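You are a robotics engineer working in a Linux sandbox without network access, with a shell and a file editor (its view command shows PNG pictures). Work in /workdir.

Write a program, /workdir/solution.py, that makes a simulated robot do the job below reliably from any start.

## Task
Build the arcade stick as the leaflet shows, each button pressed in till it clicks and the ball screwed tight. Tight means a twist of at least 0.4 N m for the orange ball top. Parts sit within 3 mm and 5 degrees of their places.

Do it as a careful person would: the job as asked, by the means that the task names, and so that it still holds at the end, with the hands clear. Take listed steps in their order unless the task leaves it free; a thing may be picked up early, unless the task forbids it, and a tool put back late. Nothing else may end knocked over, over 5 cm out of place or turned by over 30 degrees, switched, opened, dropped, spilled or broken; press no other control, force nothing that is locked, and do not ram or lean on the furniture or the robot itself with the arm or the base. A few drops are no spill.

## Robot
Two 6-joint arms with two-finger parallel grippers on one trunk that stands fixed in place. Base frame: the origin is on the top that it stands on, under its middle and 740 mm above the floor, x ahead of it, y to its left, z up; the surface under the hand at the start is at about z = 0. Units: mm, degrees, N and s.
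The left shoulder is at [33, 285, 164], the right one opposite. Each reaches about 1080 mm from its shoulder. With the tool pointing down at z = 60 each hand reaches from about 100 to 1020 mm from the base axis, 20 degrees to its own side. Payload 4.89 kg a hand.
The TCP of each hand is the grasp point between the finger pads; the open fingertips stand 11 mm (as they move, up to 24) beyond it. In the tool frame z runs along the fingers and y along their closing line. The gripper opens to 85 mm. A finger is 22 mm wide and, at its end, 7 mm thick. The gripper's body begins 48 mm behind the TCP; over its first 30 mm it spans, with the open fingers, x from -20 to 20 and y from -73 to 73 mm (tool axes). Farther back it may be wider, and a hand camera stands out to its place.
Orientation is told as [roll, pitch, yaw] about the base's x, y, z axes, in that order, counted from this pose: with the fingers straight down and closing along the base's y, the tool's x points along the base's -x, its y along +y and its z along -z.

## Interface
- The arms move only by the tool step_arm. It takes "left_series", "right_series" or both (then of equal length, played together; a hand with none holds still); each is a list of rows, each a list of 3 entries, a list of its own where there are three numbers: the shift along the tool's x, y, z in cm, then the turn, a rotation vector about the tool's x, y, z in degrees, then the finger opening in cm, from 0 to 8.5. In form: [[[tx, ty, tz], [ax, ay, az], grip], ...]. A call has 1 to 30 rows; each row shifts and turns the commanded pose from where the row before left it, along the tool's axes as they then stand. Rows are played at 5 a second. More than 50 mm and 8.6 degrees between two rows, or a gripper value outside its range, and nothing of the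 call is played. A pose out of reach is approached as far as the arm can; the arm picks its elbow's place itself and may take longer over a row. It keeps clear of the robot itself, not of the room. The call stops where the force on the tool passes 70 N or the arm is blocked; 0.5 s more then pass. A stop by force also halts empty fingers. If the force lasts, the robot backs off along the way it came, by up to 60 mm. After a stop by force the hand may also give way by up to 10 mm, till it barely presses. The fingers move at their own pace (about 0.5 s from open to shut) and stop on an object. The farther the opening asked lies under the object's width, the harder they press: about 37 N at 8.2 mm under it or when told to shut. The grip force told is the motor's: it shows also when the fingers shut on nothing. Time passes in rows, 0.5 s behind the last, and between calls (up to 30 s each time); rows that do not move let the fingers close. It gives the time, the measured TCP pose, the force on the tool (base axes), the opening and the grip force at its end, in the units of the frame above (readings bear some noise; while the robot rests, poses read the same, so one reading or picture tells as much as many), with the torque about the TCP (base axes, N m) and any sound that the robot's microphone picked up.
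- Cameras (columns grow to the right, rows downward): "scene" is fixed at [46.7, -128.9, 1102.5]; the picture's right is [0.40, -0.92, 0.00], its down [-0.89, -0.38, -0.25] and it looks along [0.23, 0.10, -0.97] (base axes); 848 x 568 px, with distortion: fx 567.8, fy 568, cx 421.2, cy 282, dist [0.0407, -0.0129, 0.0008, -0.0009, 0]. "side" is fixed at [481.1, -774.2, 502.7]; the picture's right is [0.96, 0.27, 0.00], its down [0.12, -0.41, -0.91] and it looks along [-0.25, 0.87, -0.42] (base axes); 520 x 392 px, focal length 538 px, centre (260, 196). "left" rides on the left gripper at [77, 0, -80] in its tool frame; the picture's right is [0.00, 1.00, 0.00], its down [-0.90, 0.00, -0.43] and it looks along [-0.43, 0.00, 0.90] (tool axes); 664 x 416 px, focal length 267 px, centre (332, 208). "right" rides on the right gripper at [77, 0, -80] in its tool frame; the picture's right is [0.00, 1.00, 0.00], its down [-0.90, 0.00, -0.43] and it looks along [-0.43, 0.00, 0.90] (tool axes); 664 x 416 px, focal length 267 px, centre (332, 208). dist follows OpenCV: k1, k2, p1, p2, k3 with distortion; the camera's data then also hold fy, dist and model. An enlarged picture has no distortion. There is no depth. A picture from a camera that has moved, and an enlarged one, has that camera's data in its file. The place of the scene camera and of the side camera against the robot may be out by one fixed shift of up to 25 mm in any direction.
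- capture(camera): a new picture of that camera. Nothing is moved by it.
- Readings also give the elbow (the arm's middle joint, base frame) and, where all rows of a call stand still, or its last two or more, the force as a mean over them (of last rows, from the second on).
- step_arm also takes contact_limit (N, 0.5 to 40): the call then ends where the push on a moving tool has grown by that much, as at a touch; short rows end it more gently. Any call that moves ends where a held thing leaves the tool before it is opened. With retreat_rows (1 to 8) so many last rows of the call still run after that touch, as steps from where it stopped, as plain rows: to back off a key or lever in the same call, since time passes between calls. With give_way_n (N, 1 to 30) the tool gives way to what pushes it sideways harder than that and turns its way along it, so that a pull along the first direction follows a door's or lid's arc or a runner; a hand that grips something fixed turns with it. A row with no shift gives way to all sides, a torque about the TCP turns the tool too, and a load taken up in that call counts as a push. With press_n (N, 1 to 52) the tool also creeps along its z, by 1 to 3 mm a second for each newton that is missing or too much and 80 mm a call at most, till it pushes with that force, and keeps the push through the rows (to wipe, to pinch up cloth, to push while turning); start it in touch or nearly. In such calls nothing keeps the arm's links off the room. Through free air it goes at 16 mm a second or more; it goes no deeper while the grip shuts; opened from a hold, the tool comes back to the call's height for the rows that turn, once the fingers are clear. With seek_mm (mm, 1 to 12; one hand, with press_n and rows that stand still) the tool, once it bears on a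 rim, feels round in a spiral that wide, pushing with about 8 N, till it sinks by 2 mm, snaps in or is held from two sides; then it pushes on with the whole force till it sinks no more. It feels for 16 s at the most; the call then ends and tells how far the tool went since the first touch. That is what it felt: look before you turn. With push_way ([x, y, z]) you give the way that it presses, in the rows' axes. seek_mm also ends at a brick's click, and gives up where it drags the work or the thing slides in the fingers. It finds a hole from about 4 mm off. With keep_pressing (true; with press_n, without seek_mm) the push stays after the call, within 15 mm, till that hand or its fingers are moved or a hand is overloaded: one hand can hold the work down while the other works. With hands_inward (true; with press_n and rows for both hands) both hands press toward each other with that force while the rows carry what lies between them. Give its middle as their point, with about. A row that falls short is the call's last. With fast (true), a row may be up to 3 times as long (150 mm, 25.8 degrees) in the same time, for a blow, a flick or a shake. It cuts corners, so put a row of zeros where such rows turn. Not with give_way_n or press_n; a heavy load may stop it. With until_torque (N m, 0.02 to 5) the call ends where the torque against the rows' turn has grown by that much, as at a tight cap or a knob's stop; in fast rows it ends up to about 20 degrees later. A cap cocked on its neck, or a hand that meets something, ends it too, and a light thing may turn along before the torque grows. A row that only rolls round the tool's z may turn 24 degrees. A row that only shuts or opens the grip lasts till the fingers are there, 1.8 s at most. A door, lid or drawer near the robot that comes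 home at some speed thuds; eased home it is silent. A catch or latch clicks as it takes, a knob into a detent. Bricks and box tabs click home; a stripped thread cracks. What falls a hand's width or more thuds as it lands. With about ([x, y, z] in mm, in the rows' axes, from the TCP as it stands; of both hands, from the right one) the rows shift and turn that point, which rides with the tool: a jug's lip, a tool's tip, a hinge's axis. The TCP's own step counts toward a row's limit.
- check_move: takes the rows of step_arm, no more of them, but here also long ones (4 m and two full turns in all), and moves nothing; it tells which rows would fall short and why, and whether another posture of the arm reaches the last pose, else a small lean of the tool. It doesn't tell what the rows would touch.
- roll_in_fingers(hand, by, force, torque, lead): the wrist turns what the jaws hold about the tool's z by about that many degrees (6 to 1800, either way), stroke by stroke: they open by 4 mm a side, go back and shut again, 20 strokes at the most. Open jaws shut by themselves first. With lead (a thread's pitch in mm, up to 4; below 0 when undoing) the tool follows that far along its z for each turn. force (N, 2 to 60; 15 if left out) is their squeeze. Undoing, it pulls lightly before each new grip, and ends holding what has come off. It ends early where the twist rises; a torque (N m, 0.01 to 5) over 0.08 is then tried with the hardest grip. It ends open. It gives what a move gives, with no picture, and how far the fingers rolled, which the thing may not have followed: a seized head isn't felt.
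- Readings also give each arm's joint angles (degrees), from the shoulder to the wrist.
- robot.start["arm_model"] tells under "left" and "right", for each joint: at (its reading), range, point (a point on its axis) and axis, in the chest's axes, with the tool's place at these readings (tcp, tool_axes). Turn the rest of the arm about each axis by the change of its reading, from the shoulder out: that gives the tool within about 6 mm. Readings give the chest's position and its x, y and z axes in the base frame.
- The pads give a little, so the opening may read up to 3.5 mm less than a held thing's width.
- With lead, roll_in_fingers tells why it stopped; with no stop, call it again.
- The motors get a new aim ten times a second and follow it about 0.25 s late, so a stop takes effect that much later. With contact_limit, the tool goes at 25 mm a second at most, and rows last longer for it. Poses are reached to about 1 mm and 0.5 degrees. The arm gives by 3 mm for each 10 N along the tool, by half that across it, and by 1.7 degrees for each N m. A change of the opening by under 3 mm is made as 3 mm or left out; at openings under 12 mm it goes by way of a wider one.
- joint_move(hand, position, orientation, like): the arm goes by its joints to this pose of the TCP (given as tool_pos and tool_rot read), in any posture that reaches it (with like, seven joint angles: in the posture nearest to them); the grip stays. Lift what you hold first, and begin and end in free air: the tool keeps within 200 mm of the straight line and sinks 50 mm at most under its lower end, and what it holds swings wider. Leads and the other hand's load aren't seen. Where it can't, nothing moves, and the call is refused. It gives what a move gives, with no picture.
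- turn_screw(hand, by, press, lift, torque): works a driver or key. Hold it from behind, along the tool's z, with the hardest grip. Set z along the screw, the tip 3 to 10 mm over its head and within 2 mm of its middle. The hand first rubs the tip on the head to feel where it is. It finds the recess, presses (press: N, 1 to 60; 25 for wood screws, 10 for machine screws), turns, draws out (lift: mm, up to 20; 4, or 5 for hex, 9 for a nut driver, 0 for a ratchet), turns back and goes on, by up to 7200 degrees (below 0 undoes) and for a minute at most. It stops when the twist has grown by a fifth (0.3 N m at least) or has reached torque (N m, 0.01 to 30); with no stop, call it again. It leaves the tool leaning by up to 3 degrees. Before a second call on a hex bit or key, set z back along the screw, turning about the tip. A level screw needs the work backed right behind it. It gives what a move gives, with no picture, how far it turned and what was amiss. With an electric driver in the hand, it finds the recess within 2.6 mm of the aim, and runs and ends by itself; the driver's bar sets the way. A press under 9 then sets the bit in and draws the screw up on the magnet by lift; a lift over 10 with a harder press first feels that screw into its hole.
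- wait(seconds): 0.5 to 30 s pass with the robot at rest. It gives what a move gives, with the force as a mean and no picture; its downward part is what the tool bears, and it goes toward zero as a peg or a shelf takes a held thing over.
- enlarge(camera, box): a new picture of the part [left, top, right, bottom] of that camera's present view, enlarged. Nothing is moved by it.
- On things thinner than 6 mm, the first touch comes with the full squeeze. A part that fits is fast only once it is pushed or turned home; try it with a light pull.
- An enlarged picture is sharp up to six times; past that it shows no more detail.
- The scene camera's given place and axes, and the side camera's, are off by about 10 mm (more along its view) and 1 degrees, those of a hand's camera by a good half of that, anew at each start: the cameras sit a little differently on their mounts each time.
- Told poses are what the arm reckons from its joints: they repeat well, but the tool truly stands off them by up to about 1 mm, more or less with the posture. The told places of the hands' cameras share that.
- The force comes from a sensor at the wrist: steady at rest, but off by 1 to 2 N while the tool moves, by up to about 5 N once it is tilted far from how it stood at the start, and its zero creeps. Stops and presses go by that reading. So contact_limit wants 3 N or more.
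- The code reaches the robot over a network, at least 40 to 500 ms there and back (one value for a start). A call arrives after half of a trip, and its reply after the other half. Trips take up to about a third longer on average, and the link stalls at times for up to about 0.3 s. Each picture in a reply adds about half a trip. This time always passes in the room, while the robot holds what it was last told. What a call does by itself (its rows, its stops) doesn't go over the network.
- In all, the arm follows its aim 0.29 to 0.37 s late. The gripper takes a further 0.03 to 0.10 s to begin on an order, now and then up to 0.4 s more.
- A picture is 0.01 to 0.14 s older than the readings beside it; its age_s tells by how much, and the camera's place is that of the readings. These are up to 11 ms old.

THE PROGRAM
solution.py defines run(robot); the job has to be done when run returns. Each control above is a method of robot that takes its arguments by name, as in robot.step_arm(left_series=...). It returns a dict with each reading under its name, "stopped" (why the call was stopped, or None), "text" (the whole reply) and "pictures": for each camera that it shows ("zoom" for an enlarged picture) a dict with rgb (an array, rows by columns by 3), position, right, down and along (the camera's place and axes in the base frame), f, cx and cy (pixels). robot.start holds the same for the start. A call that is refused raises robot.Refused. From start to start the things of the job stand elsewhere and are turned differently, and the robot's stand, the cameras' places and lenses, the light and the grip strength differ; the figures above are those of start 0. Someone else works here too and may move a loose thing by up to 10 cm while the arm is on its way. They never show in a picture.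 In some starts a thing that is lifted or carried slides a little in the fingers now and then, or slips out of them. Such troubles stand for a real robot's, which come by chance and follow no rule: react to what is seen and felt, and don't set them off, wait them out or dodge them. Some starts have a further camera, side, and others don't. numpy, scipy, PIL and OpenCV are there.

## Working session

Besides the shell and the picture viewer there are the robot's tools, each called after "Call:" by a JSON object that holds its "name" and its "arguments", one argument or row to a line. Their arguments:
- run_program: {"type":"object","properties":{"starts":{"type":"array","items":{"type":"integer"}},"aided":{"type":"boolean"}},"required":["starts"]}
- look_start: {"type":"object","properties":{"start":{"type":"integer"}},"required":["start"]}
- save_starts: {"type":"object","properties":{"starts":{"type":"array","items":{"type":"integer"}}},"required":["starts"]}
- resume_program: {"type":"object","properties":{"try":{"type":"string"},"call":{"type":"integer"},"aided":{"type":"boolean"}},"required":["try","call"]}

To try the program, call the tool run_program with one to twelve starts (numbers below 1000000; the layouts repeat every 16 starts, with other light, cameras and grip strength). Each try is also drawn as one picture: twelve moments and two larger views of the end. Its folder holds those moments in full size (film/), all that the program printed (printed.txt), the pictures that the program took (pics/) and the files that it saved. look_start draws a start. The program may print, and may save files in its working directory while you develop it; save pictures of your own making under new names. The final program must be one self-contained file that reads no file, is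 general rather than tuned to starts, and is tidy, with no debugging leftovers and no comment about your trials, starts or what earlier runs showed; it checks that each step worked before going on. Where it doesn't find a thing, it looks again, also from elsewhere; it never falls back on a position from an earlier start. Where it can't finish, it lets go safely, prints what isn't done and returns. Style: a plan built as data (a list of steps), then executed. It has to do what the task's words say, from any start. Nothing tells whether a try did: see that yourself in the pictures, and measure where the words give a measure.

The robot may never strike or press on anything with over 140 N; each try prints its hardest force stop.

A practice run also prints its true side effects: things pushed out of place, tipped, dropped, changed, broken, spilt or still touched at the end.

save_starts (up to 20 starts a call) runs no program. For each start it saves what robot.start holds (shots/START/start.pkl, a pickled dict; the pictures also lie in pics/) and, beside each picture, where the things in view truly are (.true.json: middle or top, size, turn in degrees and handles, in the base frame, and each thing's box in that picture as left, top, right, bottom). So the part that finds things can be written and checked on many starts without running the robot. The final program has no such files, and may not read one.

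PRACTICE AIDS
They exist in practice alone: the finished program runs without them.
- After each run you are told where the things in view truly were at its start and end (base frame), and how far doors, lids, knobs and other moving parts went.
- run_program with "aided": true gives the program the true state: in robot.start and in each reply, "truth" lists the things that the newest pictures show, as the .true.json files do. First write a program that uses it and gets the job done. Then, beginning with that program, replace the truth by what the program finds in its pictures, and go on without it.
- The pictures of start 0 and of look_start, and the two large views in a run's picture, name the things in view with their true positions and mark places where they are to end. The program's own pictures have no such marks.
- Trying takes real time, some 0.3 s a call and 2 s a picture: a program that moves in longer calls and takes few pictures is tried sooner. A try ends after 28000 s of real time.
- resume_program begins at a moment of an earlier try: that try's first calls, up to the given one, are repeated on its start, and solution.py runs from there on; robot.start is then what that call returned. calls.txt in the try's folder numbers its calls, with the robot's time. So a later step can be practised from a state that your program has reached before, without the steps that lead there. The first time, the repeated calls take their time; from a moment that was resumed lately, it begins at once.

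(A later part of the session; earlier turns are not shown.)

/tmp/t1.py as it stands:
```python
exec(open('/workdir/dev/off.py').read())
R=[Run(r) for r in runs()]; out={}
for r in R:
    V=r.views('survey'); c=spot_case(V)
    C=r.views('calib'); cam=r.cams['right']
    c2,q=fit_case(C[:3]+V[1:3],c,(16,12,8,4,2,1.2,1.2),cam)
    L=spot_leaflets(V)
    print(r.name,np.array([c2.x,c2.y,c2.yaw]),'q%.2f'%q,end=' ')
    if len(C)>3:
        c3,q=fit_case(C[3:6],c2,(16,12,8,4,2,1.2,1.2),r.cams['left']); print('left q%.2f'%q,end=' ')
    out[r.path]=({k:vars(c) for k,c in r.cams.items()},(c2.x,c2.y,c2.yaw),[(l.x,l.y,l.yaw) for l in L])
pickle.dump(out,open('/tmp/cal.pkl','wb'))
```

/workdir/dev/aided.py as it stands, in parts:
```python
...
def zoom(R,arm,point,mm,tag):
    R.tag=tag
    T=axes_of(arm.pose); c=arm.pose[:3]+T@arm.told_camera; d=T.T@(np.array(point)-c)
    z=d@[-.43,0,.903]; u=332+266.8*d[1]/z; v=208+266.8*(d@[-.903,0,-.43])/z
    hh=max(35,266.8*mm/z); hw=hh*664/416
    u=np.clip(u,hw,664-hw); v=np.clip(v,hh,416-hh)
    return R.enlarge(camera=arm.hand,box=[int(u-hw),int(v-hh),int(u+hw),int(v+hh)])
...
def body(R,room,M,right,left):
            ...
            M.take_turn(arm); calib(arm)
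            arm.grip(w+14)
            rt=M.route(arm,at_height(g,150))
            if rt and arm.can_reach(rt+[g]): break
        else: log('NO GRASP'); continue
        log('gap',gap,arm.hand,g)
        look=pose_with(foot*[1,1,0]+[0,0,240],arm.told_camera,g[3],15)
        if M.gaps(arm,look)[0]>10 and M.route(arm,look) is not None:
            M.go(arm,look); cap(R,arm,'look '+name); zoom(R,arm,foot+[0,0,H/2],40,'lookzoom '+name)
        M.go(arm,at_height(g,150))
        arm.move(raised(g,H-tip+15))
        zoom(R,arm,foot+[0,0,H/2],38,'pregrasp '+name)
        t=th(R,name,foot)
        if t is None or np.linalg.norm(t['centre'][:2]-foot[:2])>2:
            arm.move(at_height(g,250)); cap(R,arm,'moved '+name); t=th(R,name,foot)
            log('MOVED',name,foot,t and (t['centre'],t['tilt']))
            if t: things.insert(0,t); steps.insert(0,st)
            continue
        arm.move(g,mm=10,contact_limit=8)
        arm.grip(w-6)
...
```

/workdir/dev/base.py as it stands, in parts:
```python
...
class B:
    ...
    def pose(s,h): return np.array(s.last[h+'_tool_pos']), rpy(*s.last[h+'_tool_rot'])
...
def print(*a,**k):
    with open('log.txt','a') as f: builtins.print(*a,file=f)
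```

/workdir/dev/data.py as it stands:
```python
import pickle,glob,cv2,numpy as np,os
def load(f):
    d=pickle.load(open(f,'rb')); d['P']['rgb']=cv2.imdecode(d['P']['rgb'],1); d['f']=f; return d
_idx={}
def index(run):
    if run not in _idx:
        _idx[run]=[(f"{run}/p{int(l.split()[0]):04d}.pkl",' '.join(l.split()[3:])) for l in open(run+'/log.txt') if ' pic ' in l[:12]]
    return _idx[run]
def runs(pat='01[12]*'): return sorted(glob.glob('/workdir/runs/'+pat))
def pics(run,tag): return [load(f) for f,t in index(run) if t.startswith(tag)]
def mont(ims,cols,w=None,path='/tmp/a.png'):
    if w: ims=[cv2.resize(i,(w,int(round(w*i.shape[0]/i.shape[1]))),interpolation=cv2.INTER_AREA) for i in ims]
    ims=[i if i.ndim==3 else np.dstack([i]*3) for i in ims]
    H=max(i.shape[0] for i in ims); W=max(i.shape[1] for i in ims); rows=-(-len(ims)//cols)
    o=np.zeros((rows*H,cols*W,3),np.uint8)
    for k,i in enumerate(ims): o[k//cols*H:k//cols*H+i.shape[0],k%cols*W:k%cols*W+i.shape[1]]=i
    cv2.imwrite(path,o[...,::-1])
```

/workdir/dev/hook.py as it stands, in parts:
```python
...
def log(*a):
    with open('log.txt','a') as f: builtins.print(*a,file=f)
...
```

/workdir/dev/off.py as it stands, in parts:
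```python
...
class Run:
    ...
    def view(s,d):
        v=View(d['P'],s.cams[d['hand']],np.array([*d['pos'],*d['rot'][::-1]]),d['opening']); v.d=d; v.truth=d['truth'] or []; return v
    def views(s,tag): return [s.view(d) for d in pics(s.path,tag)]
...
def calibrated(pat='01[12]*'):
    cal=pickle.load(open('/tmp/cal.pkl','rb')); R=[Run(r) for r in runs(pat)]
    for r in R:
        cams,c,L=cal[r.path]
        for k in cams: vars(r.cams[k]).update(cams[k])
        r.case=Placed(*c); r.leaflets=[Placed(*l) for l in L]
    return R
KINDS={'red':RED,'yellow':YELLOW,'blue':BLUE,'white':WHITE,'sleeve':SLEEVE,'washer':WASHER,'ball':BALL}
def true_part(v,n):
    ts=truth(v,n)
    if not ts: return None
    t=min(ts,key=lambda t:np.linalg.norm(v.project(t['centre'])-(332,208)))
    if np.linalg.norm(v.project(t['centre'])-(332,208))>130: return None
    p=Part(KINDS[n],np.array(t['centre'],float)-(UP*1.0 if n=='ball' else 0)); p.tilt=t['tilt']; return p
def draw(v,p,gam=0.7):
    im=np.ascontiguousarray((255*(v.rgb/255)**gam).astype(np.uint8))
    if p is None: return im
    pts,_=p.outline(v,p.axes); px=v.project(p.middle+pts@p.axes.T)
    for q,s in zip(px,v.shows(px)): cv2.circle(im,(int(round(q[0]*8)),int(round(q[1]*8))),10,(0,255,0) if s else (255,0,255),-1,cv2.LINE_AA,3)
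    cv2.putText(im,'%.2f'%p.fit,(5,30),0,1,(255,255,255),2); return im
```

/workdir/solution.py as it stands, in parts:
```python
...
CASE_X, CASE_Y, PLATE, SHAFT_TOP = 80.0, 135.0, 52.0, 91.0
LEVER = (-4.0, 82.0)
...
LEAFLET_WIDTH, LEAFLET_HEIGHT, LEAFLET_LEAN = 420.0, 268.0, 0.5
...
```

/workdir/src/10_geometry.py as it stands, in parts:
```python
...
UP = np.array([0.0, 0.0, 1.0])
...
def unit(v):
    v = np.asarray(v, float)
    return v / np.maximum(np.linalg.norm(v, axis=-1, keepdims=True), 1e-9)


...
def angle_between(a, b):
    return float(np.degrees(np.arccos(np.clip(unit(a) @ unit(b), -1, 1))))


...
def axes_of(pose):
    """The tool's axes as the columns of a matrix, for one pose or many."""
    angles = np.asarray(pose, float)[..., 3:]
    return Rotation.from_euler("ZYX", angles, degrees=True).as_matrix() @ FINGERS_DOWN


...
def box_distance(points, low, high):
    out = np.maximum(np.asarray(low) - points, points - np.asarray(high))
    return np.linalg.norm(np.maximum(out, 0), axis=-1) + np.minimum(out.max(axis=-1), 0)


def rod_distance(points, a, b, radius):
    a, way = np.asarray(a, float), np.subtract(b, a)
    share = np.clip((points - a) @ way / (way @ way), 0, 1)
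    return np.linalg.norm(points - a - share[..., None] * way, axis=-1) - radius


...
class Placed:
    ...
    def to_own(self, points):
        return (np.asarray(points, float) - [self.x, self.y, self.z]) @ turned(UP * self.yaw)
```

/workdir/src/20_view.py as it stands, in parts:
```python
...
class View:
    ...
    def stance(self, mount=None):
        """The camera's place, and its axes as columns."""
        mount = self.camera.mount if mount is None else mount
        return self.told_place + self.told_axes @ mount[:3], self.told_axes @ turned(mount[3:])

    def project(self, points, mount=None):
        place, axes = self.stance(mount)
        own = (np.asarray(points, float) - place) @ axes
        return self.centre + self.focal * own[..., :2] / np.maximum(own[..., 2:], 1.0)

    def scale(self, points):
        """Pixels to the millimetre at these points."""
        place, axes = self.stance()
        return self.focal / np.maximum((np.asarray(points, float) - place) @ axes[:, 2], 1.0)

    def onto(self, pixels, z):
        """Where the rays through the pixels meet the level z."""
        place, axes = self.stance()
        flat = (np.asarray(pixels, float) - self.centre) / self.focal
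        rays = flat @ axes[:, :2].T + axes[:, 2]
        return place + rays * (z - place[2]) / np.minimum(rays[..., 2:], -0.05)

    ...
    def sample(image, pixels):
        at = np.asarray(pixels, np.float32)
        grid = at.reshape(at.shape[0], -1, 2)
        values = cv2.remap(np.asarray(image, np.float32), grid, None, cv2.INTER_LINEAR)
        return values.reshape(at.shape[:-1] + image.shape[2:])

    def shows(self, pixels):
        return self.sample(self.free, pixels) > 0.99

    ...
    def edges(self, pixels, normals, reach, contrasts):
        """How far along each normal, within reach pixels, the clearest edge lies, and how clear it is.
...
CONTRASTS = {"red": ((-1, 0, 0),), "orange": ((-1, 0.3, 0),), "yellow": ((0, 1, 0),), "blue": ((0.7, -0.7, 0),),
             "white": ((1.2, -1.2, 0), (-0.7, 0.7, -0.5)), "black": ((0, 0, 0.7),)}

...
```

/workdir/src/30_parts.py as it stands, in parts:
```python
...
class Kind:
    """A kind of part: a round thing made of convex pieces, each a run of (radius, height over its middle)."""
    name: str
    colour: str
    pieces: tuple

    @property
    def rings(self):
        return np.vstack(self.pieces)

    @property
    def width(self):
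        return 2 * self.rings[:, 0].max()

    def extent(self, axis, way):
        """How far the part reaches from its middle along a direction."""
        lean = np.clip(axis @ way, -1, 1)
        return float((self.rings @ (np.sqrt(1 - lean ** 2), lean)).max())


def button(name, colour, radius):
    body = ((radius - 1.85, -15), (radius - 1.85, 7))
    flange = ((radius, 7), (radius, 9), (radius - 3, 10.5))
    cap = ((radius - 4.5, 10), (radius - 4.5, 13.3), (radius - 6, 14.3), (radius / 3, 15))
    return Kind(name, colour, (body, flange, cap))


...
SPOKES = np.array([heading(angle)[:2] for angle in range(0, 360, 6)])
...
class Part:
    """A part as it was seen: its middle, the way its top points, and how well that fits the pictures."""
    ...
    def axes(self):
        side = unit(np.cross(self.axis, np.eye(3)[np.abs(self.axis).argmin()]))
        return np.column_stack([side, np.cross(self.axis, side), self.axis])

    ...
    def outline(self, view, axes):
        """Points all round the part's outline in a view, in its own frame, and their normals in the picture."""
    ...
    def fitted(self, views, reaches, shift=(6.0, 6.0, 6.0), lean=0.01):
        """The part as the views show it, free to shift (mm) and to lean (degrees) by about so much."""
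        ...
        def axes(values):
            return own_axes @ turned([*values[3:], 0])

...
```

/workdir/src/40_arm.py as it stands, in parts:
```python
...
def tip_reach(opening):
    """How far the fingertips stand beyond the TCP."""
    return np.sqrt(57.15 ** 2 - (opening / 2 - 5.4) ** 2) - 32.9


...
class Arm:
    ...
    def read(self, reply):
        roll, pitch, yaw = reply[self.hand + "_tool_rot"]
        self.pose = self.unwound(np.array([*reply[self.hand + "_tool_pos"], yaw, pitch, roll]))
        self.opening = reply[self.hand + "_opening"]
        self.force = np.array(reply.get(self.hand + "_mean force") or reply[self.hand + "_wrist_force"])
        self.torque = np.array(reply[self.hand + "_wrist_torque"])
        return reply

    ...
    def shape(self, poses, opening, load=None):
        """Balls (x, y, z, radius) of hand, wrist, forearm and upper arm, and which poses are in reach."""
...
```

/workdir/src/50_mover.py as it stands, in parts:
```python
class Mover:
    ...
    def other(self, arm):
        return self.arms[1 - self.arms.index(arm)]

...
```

```bash
cd /workdir && cat > /tmp/t5.py <<'EOF'
exec(open('/workdir/dev/off.py').read())
from scipy.optimize import minimize
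R=calibrated()
def resid(p,v):
    pts,n=p.outline(v,p.axes); px=v.project(p.middle+pts@p.axes.T); s=v.shows(px); sc=v.scale(p.middle)
    o,c=v.edges(px[s],n[s],max(2.5,1.0*sc),CONTRASTS[p.kind.colour]); return pts[s],o/sc
for n in ('red','yellow','white','sleeve','washer','ball'):
    from collections import defaultdict
    S=defaultdict(list)
    for r in R:
        for b in r.views('pregrasp '+n)[:1]+r.views('lookzoom '+n)[:1]:
            p=true_part(b,n)
            if p is None or p.tilt>5: continue
            if n=='ball': p.middle[2]=15.5
            g=p.fitted([b],(3,1.5,1),(6,6,.01))
            if g.fit<0.8: continue
            pts,o=resid(g,b); T=axes_of(b.pose); d=(pts@g.axes.T)@T
            for q,dd,oo in zip(pts,d,o):
                side='near' if dd[0]>abs(dd[1]) else 'far' if -dd[0]>abs(dd[1]) else 'side'
                S[b.d['tag'][:3],side,int(round(q[2]/3)*3) if n!='ball' else 0].append(oo)
    print(n,' '.join(f"{k[0]}/{k[1]}/{k[2]}:{np.median(v):.2f}" for k,v in sorted(S.items()) if len(v)>25))
ims=[]
for r in R:
    a=r.views('lookzoom sleeve')[0]; p=true_part(a,'sleeve')
    if p: g=p.fitted([a],(5,3,1.5,1),(6,6,.01)); c=a.project(p.middle).astype(int); ims.append(draw(a,g)[c[1]-60:c[1]+60,c[0]-60:c[0]+60])
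mont(ims,6,200)
EOF
python3 /tmp/t5.py
```

```text
red loo/far/9:0.16 loo/near/9:0.14 loo/side/9:0.16 pre/far/9:-0.10 pre/near/-15:-0.28 pre/side/-15:-0.07 pre/side/-12:0.11 pre/side/6:0.19 pre/side/9:0.02
yellow loo/far/9:0.11 loo/near/9:0.10 loo/side/9:0.10 pre/far/9:-0.08 pre/near/-15:-0.33 pre/side/-15:-0.05 pre/side/-12:0.15 pre/side/6:0.23 pre/side/9:0.03
white loo/far/9:0.13 loo/near/9:0.13 loo/side/9:0.13 pre/far/9:-0.09 pre/near/-15:-0.26 pre/side/-15:0.00 pre/side/-12:0.19 pre/side/-9:0.20 pre/side/6:0.44 pre/side/9:0.10
sleeve loo/near/15:0.18 loo/side/15:0.22 pre/far/15:0.08 pre/near/-15:0.10 pre/side/-15:0.08 pre/side/-12:0.01 pre/side/-9:0.01 pre/side/-6:0.04 pre/side/-3:0.06 pre/side/0:0.08 pre/side/3:0.10 pre/side/6:0.10 pre/side/9:0.10 pre/side/12:0.09 pre/side/15:0.14
washer loo/far/0:0.06 loo/near/0:0.06 loo/side/0:0.07 pre/far/0:0.11 pre/near/0:0.09 pre/side/0:0.07
ball loo/far/0:-0.10 loo/near/0:-0.08 loo/side/0:-0.02 pre/far/0:0.01 pre/near/0:0.01 pre/side/0:0.02Traceback (most recent call last):
  File "/tmp/t5.py", line 24, in <module>
    a=r.views('lookzoom sleeve')[0]; p=true_part(a,'sleeve')
      ~~~~~~~~~~~~~~~~~~~~~~~~~~^^^
IndexError: list index out of range
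```

View /tmp/a.png

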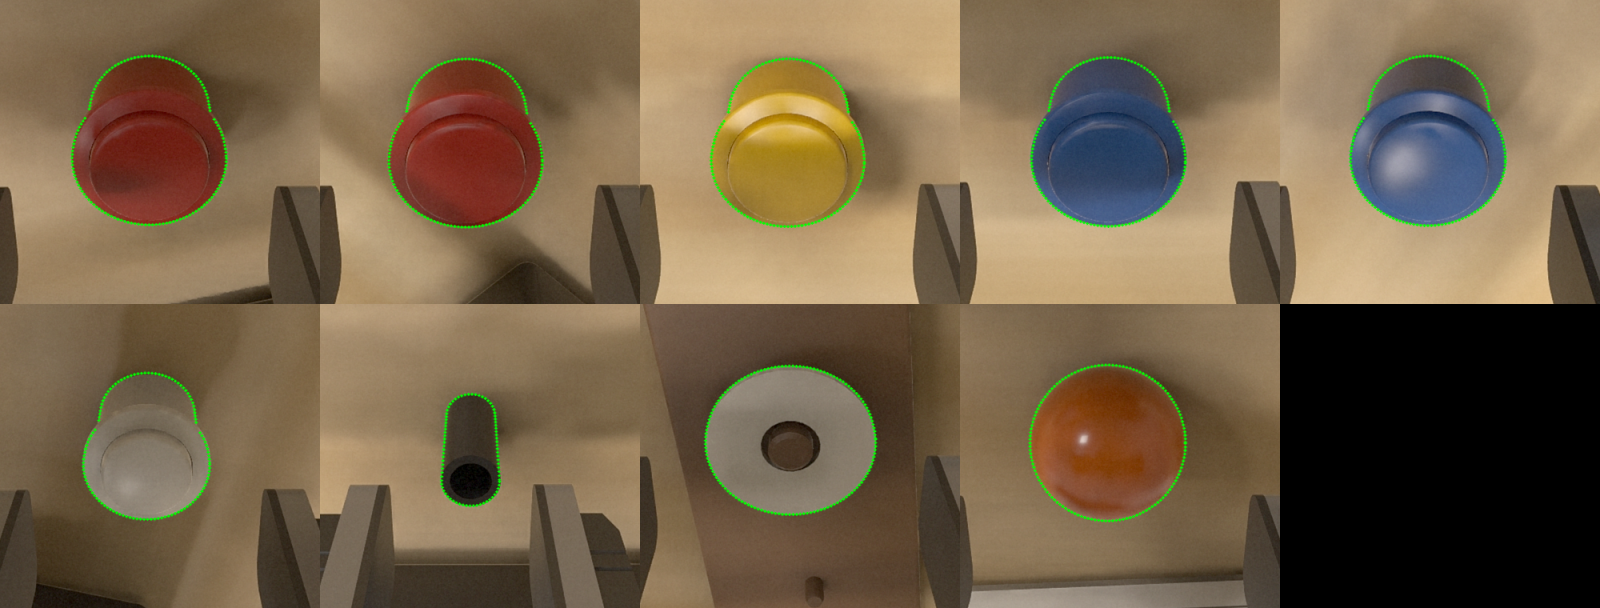

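```bash
cd /workdir && python3 - <<'EOF'
s=open('src/30_parts.py').read()
s=s.replace("body = ((radius - 1.85, -15), (radius - 1.85, 7))","body = ((radius - 2.5, -15), (radius - 1.7, -14), (radius - 1.7, 7))")
s=s.replace("flange = ((radius, 7), (radius, 9), (radius - 3, 10.5))","flange = ((radius, 7), (radius, 9.3), (radius - 3, 10.5))")
open('src/30_parts.py','w').write(s)
s=open('/tmp/t5.py').read()
s=s.replace("a=r.views('lookzoom sleeve')[0]; p","if not r.views('lookzoom sleeve'): continue\n    a=r.views('lookzoom sleeve')[0]; p").replace("('red','yellow','white','sleeve','washer','ball')","('red','white')")
open('/tmp/t5.py','w').write(s)
EOF
python3 /tmp/t5.py
```

```text
red loo/far/9:0.13 loo/near/9:0.13 loo/side/9:0.13 pre/far/9:-0.13 pre/near/-15:-0.23 pre/side/-15:-0.14 pre/side/-12:-0.04 pre/side/6:0.11 pre/side/9:-0.01
white loo/far/9:0.11 loo/near/9:0.11 loo/side/9:0.12 pre/far/9:-0.11 pre/near/-15:-0.21 pre/side/-15:-0.08 pre/side/-12:0.03 pre/side/-9:0.03 pre/side/6:0.36 pre/side/9:0.08
```

View /tmp/a.png

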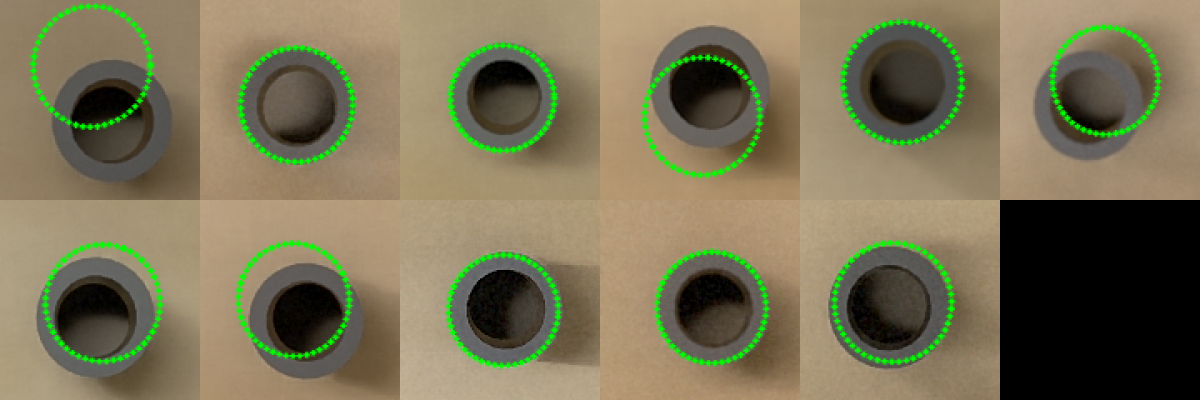

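```bash
cd /workdir && python3 - <<'EOF'
s=open('src/20_view.py').read()
s=s.replace('"black": ((0, 0, 0.7),)','"black": ((0.3, -0.3, 0.6),)')
open('src/20_view.py','w').write(s)
s=open('src/30_parts.py').read()
s=s.replace("body = ((radius - 2.5, -15), (radius - 1.7, -14), (radius - 1.7, 7))","body = ((radius - 2.6, -14.8), (radius - 1.7, -13.6), (radius - 1.7, 7))")
open('src/30_parts.py','w').write(s)
EOF
cat > /tmp/t6.py <<'EOF'
exec(open('/workdir/dev/off.py').read())
R=calibrated(); ims=[]
from collections import defaultdict
S=defaultdict(list)
D={'red':(33,12,15),'yellow':(33,12,15),'blue':(33,12,15),'white':(27,12,15),'sleeve':(12,12,15),'washer':(38,-5,1),'ball':(35,6,15.5)}
for r in R:
    for n in KINDS:
        for a in r.views('lifted '+n):
            b=r.view([load(f) for f,t in index(r.path) if f>a.d['f'] and t.startswith('hoverzoom')][0])
            w,tip,h=D[n]; nom=np.array([0,0,tip_reach(w)+tip-h]); o=[]
            for v in (a,b):
                T=axes_of(v.pose)
                p=max((Part(KINDS[n],v.pose[:3]+T@(nom+[0,0,dz])).fitted([v],(3,1.5,1),(1.5,1.5,4),4) for dz in (0,5)),key=lambda p:p.fit)
                t=true_part(v,n); m=T.T@(p.middle-v.pose[:3])-nom
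                o.append([*m,angle_between(p.axis,UP),p.fit,*((T.T@(p.middle-t.middle))[[0,2]] if t else [0,0]),t.tilt if t else 0])
                if p.fit<0.75 or (r is R[1] and v is b and n in('white','sleeve','washer','ball')): ims.append(draw(v,p)[:,100:564])
            S[n].append(o)
for n in S:
    a=np.array(S[n]); print(n,len(a),'mean',a.mean(axis=(0,1)),'sd',a.std(axis=(0,1)),'diff',(a[:,0,:3]-a[:,1,:3]).std(axis=0),'min',a[:,:,4].min(axis=0))
mont(ims[:15],5,300)
EOF
python3 /tmp/t6.py; ls runs/008_start9/ runs/008_start9/pics | head -30
```

```text
red 22 mean [-0.69 -0.3   0.59  1.04  0.94 -0.86  0.56  0.3 ] sd [1.03 0.85 0.52 0.59 0.08 0.89 0.45 0.46] diff [0.58 0.75 0.41] min [0.84 0.7 ]
yellow 24 mean [-0.85 -0.04  0.55  1.23  0.93 -0.96  0.48  0.19] sd [1.05 0.92 0.76 0.8  0.08 0.96 0.56 0.39] diff [0.72 0.35 0.74] min [0.9  0.71]
blue 23 mean [-1.19 -0.08  0.92  1.39  0.84 -1.16  0.72  0.13] sd [1.07 0.94 1.01 0.69 0.13 1.04 0.89 0.34] diff [0.8  0.95 0.93] min [0.71 0.57]
white 12 mean [-0.56 -0.04  1.06  1.66  0.88 -0.69  0.65  0.5 ] sd [0.95 0.76 1.67 1.1  0.14 1.04 0.96 0.5 ] diff [0.74 0.47 2.05] min [0.39 0.68]
sleeve 12 mean [-0.27  0.03 -0.07  1.28  0.91 -0.03  0.08  0.29] sd [0.39 0.74 1.7  0.71 0.16 0.59 1.69 0.45] diff [0.51 0.51 1.08] min [0.36 0.82]
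washer 12 mean [-0.36 -0.1  -0.38  1.21  0.97 -0.28 -0.18  1.12] sd [0.86 0.95 0.76 0.68 0.07 1.01 0.45 0.78] diff [0.32 0.27 0.65] min [0.64 0.89]
ball 11 mean [-1.4   0.05  0.97  0.57  0.78 -1.26  0.97  0.59] sd [1.64 0.95 1.5  0.35 0.11 1.44 1.63 0.49] diff [0.69 0.38 1.18] min [0.68 0.58]
runs/008_start9/:
calls.txt
film
film.png
log.txt
pics
printed.txt
solution.py

runs/008_start9/pics:
000_left.json
000_left.png
000_right.json
000_right.png
000_scene.json
000_scene.png
000_side.json
000_side.png
003_left.json
003_left.png
004_zoom.json
004_zoom.png
009_left.json
009_left.png
010_zoom.json
010_zoom.png
014_left.json
014_left.png
015_zoom.json
015_zoom.png
```

View /tmp/a.png

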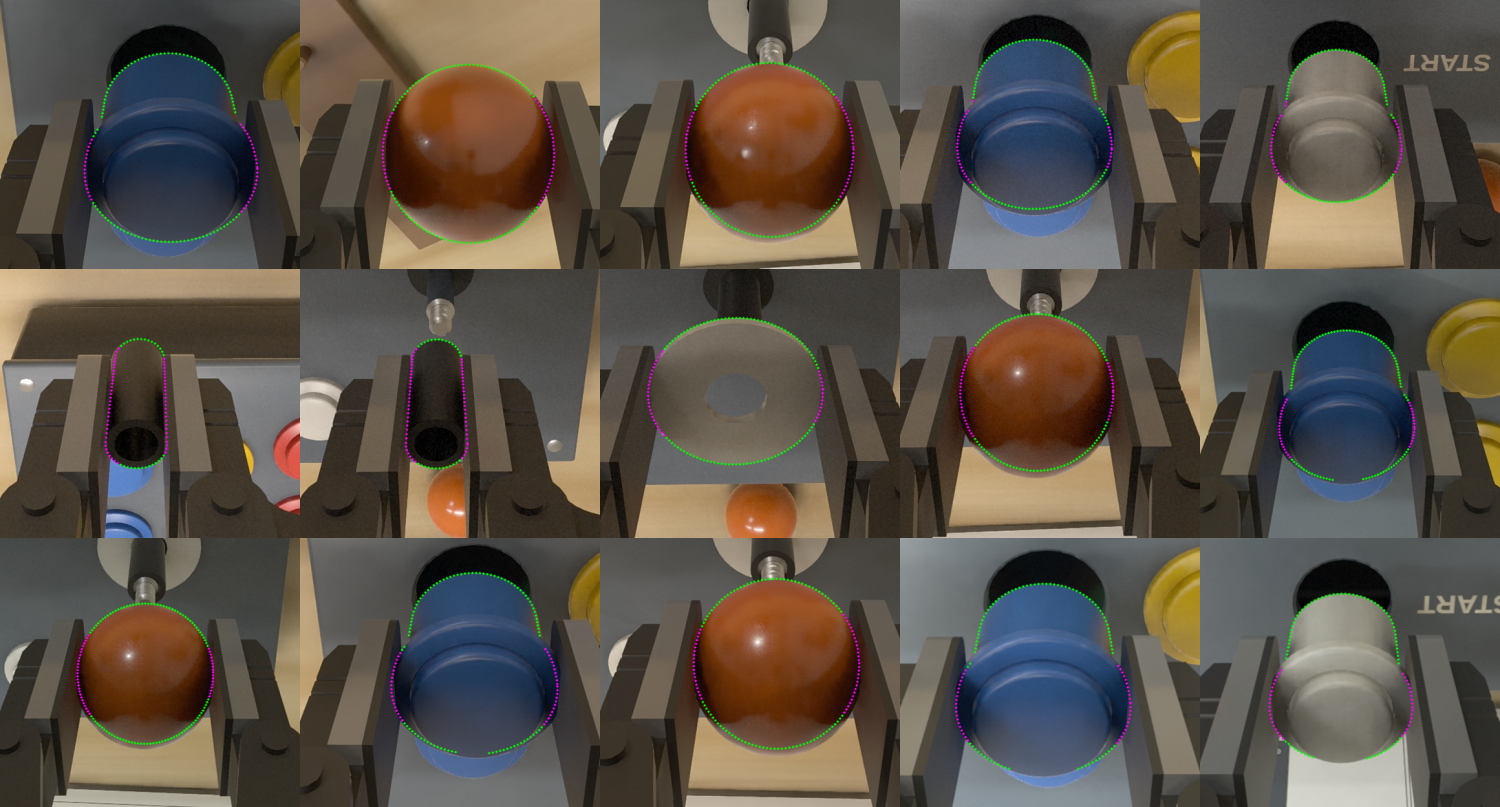

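```bash
cd /workdir
python3 -c "
import sys; sys.path.insert(0,'dev')
from data import *
r='/workdir/runs/008_start9/pics/'
ims=[cv2.imread(f)[...,::-1][:,100:564] for f in sorted(glob.glob(r+'*zoom.png'))]
r=runs()[1]
ims+=[pics(r,t)[0]['P']['rgb'][:,100:564] for t in ('in sleeve','afterzoom sleeve','in washer','afterzoom washer','in ball','afterzoom ball','afterzoom white')]
mont(ims,5,300)"
```

```text
(no output)
```

View /tmp/a.png

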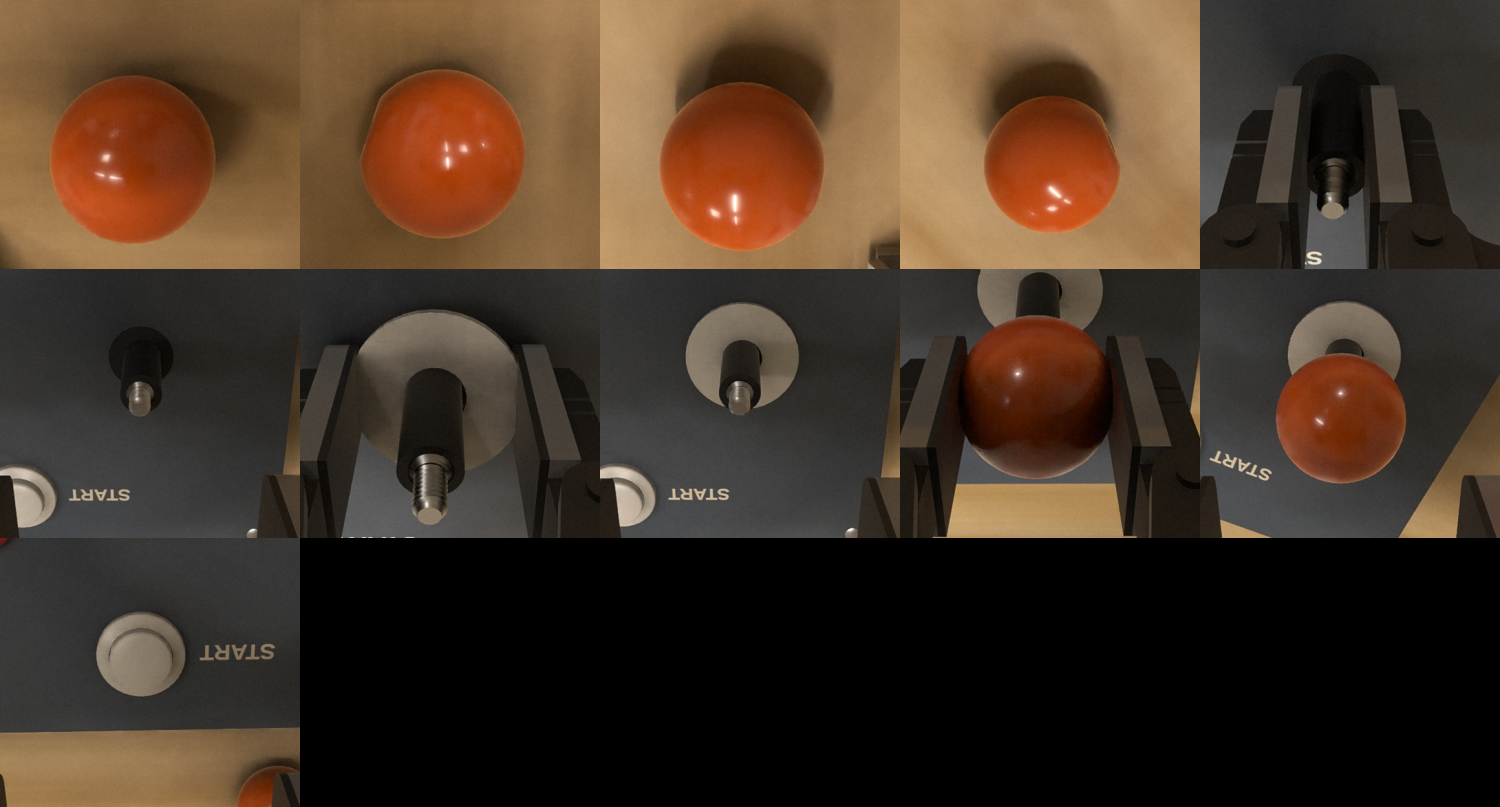

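```bash
cd /workdir && python3 - <<'EOF'
import re,glob,numpy as np
np.set_printoptions(precision=2,suppress=True)
H={'red':[(3,-12),(-40,-12)],'yellow':[(11,-53),(-32,-53)],'blue':[(11,-94),(-32,-94)]}
D=[];G=[]
for r in glob.glob('/workdir/runs/012*'):
    L=open(r+'/log.txt').read().split('\n'); cy={'13':35}.get(r.split('start')[1],-15); cx=250 if r.split('start')[1] in('6','13') else 300
    for i,l in enumerate(L):
        if 'pic' in l and 'hoverzoom' in l:
            seq=[]
            for m in L[i+2:i+7]:
                k=re.search(r't [\d.]+ \[(.*?)\] \[(.*?)\]',m)
                if not k: break
                seq.append([float(v) for v in k[1].split(',')]+[float(v) for v in k[2].split(',')]+['contact' in m])
                if 'contact' in m: break
            seq=np.array(seq)
            T=min([(cx+a,cy+b) for a,b in sum(H.values(),[])+[(52,36),(-4,82)]],key=lambda t:np.hypot(*(seq[0,:2]-t)))
            if len(seq)==4: D.append(np.c_[seq[:,:2]-T,seq[:,3:6]])
D=np.array(D); print(len(D),D.std(axis=0))
for k in (0,1,4): print(np.corrcoef(D[:,:,k].T))
EOF
```

```text
54 [[0.41 0.41 0.16 0.2  0.2 ]
 [0.4  0.46 0.19 0.2  0.23]
 [0.44 0.45 0.24 0.18 0.19]
 [0.33 0.33 0.22 0.18 0.18]]
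[[ 1.   -0.55  0.16  0.07]
 [-0.55  1.   -0.6  -0.17]
 [ 0.16 -0.6   1.   -0.18]
 [ 0.07 -0.17 -0.18  1.  ]]
[[ 1.   -0.41 -0.14 -0.07]
 [-0.41  1.   -0.51 -0.14]
 [-0.14 -0.51  1.   -0.11]
 [-0.07 -0.14 -0.11  1.  ]]
[[ 1.   -0.55  0.05 -0.21]
 [-0.55  1.   -0.5  -0.13]
 [ 0.05 -0.5   1.   -0.04]
 [-0.21 -0.13 -0.04  1.  ]]
```

```bash
cd /workdir && cat > src/45_room.py <<'EOF'
# ---------------------------------------------------------------- the room

class Room:
    """What is known to stand where, and how far a point is from it."""

    def __init__(self, bases):
        self.bases = bases
        self.case = None
        self.leaflets = None
        self.fitted = []
        self.left_wall, self.far_wall = max(base[1] for base in bases) + 115, 690.0

    def distance(self, points):
        x, y, z = np.moveaxis(points, -1, 0)
        gaps = [self.left_wall - y, self.far_wall - x,
                box_distance(points, (-105, -28, 0), (72, 28, 104)),
                rod_distance(points, (0, 0, 0), (0, 0, 20), 56),
                rod_distance(points, (0, 0, 100), (-150, 0, 780), 26),
                box_distance(points, (-200, -75, 750), (-50, 75, 900))]
        if self.leaflets is None:
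            return np.min(gaps + [np.maximum(z - LEAFLET_HEIGHT, 300 - x), z - SHAFT_TOP], axis=0)
        for leaflet in self.leaflets:
            back, side, _ = np.moveaxis(leaflet.to_own(points), -1, 0)
            face = (LEAFLET_LEAN * z - back) / np.hypot(1, LEAFLET_LEAN)
            out = np.stack([np.maximum(face, z - LEAFLET_HEIGHT), np.abs(side) - LEAFLET_WIDTH / 2])
            gaps.append(np.linalg.norm(np.maximum(out, 0), axis=0) + np.minimum(out.max(axis=0), 0))
        own = self.case.to_own(points)
        gaps.append(box_distance(own, (-CASE_X, -CASE_Y, 0), (CASE_X, CASE_Y, PLATE)))
        gaps.append(rod_distance(own, (*LEVER, PLATE), (*LEVER, SHAFT_TOP - 6), 6))
        return np.min(gaps, axis=0)

    def ground(self, point):
        """The height of what lies under a point: the case's plate or the table."""
        return PLATE if (np.abs(self.case.to_own(point)[:2]) < (CASE_X, CASE_Y)).all() else 0.0

    def in_sight(self, eye, point):
        """Whether nothing known stands between the two."""
        ray = np.linspace(eye, point, 40)
        feet = [rod_distance(ray, base * (1, 1, 0), base, 78) for base in self.bases]
        return min(self.distance(ray).min(), np.min(feet)) > -5

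    def sightings(self, kind, views):
        """Where a loose part of this kind seems to be, the likeliest place first."""
        found = []
        for view in views:
            for pixel, area, bare in blobs(view, kind):
                point = view.onto(pixel, PLATE + 12)
                if self.ground(point) == 0:
                    point = view.onto(pixel, 18.0)
                elif any(np.hypot(*(self.case.to_own(point)[:2] - seat)) < 15 for other, seat in self.fitted
                         if other.colour == kind.colour):
                    continue
                eye = view.stance()[0]
                size = area / view.scale(point) ** 2 * (unit(point - eye) @ view.stance()[1][:, 2])
                odd = abs(np.log(size / kind.area))
                if (odd < 0.9 and point[0] > -70 and (bare > 0.5 or self.ground(point))
                        and angle_between(eye - point, UP) < 58 and self.in_sight(eye, point)):
                    away = np.hypot(point[0] - self.case.x, point[1] - self.case.y)
                    found.append((odd + 1 - bare + away / 600, point))
        places = []
        for _, point in sorted(found, key=lambda item: item[0]):
            if all(np.linalg.norm(point - other) > 25 for other in places):
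                places.append(point)
        return places


EOF
cat >> src/30_parts.py <<'EOF'
def blobs(view, kind):
    """The compact patches of a part's colour: their middle, their pixel count, and how bare it is around them."""
    mask = view.mask(kind.colour)
    scale = view.scale(view.onto(np.array(mask.shape[::-1]) / 2, 20.0))
    if kind.colour == "black":
        size = int(22 * scale) | 1
        bright = np.ascontiguousarray(view.tones[..., 2])
        mask = view.free & (cv2.morphologyEx(bright, cv2.MORPH_BLACKHAT, np.ones((size, size))) > 0.6)
        mask &= bright < -0.5
    size = int(2 * scale) | 1
    mask = cv2.morphologyEx(np.uint8(mask), cv2.MORPH_OPEN, np.ones((max(size, 3),) * 2))
    for contour in cv2.findContours(mask, cv2.RETR_EXTERNAL, cv2.CHAIN_APPROX_NONE)[0]:
        moments, radius = cv2.moments(contour), cv2.minEnclosingCircle(contour)[1]
        area = moments["m00"] + len(contour) / 2
        if moments["m00"] > 8 and area > 0.3 * np.pi * radius ** 2:
            middle = np.array([moments["m10"], moments["m01"]]) / moments["m00"]
            ring = middle + (radius + 2 + 4 * scale) * SPOKES
            seen = view.shows(ring)
            red, _, bright = view.sample(view.tones, ring).T
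            if seen.mean() > 0.6:
                yield middle, area, float(np.mean(((red > -0.07) & (bright > -1.3))[seen]))


EOF
python3 - <<'EOF'
s=open('/workdir/src/30_parts.py').read()
s=s.replace('''    def extent(self''','''    @property
    def area(self):
        """About how large its outline is, seen at a slant."""
        return 0.7 * self.width * (self.width + 0.45 * np.ptp(self.rings[:, 1]))

    def extent(self''')
open('/workdir/src/30_parts.py','w').write(s)
EOF
cat > /tmp/t7.py <<'EOF'
exec(open('/workdir/dev/off.py').read())
import json
R=calibrated()
for r in R:
    room=Room([np.array([60,-420,164.]),np.array([60,420,164.])]); room.case=r.case; room.leaflets=r.leaflets; room.left_wall=r.case.y+560; room.far_wall=r.case.x+435
    V=r.views('survey'); T=[t for v in V for t in v.truth]; o=[]
    for n,k in KINDS.items():
        s=room.sightings(k,V); lab=''
        for p in s:
            d=min([np.linalg.norm(p[:2]-t['centre'][:2]) for t in T if n in t['name']]+[999])
            lab+=('%d '%d) if d<15 else 'X(%d,%d) '%tuple(p[:2])
        o.append(n[:3]+':'+lab)
    print(r.name,*o)
EOF
python3 /tmp/t7.py
```

```text
0 red:2 1  yel:0 1  blu:4 1  whi:1 X(298,359)  sle:1 X(416,-99) X(315,18) X(300,-256) X(241,-256) X(350,112) X(241,-352) X(300,-352) X(295,162) X(276,17) X(270,-9) X(302,68) X(311,-8) X(305,-304) X(261,67)  was:5 X(95,117)  bal:1 
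1 red:0 1  yel:1 1  blu:1 3 X(245,-516)  whi:0 X(321,268) X(413,-520)  sle:2 X(272,-81) X(303,-25) X(348,7) X(300,-357) X(299,-453) X(313,-80) X(240,-453) X(241,-356) X(77,-167) X(258,-26) X(317,-121) X(293,60)  was:1 X(363,175) X(413,-520)  bal:1 
2 red:1 2  yel:2 3  blu:2 7  whi:X(306,219) 4 X(258,15)  sle:1 X(146,32) X(227,93) X(112,-45) X(260,-65) X(350,8) X(236,-450) X(295,-451) X(268,-122) X(296,-355) X(313,-121) X(237,-354) X(299,-25) X(313,-78) X(294,61) X(258,-25) X(300,-404)  was:3 X(162,201) X(407,-529)  bal:2 
3 red:0 2  yel:0 0  blu:3 3 X(243,-512)  whi:X(252,256) 1 X(411,-516)  sle:1 X(171,-95) X(227,103) X(174,-65) X(301,-24) X(348,8) X(240,-451) X(298,-354) X(239,-354) X(257,-24) X(298,-450) X(312,-78) X(273,-80) X(266,-122) X(158,-246) X(317,-119) X(294,62)  was:3 X(331,344) X(411,-516)  bal:1 
10 red:1 1  yel:2 1  blu:3 1  whi:X(309,240) 1 X(253,-79) X(410,-518)  sle:1 X(436,-81) X(347,8) X(312,-78) X(300,-23) X(297,-451) X(238,-450) X(239,-354) X(256,-25) X(297,-355) X(271,-80) X(292,60)  was:2 X(306,335) X(410,-518) X(253,-79)  bal:2 
13 red:1 1  yel:0 2  blu:3 3  whi:3 X(248,252) X(188,118) X(279,27) X(228,14)  sle:3 X(410,-57) X(483,-107) X(189,-308) X(190,-404) X(246,-297) X(217,-62) X(250,-404) X(261,-63) X(299,62) X(252,19) X(210,19) X(100,-9) X(405,-29) X(246,108) X(-56,23) X(268,-32) X(213,-25)  was:2 X(415,189) X(188,118) X(279,27)  bal:1 
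4 red:0 2  yel:2 2  blu:3 1 X(247,-516)  whi:0 X(274,203) X(414,-520)  sle:1 X(61,-112) X(304,-23) X(232,91) X(274,-81) X(350,8) X(301,-356) X(296,60) X(261,-25) X(242,-451) X(242,-356) X(301,-452) X(315,-79) X(306,-404) X(320,-119)  was:2 X(144,9) X(414,-520)  bal:1 
5 red:2 1  yel:2 1  blu:4 1 X(245,-520)  whi:X(241,215) 1 X(413,-522)  sle:2 X(273,-81) X(304,-24) X(349,7) X(259,-24) X(114,-249) X(241,-356) X(299,-452) X(241,-451) X(316,-121) X(300,-355) X(429,-157) X(314,-79) X(252,233) X(294,61) X(305,-404) X(235,-404)  was:5 X(273,328) X(413,-522)  bal:2 
6 red:1 3  yel:3 1  blu:1 2 X(196,-513)  whi:2 X(174,214) X(363,-517)  sle:1 X(208,-29) X(387,-191) X(301,6) X(191,-452) X(221,-84) X(253,-25) X(191,-357) X(251,-451) X(268,-82) X(250,-357) X(212,-121) X(246,61)  was:4 X(72,-141) X(363,-517)  bal:0 
7 red:1 1  yel:0 1  blu:1 1  whi:X(188,195) 2 X(242,-88) X(110,548) X(739,543)  sle:1 X(294,60) X(301,-24) X(274,-80) X(348,8) X(227,91) X(314,-79) X(300,-355) X(240,-452) X(238,-356) X(299,-451) X(258,-26) X(317,-120)  was:1 X(367,207) X(242,-88) X(412,-527) X(110,548)  bal:0 
8 red:1 0  yel:2 1  blu:2 1 X(246,-516)  whi:2 X(379,265) X(727,355) X(414,-518) X(349,54)  sle:1 X(109,-77) X(108,-51) X(348,8) X(303,-23) X(272,-81) X(242,-452) X(314,-120) X(300,-354) X(300,-451) X(313,-77) X(242,-354) X(259,-25) X(-57,23) X(259,-109)  was:3 X(472,118) X(414,-518) X(727,355)  bal:0 
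9 red:1 0  yel:0 1  blu:0 0 X(246,-519)  whi:1 X(303,269) X(413,-522)  sle:1 X(99,-45) X(104,-20) X(302,-25) X(315,-80) X(349,6) X(299,-453) X(300,-357) X(240,-452) X(241,-357) X(275,-81) X(258,-27) X(291,285) X(295,59) X(227,63) X(317,-122)  was:2 X(376,157) X(413,-522)  bal:2 
```

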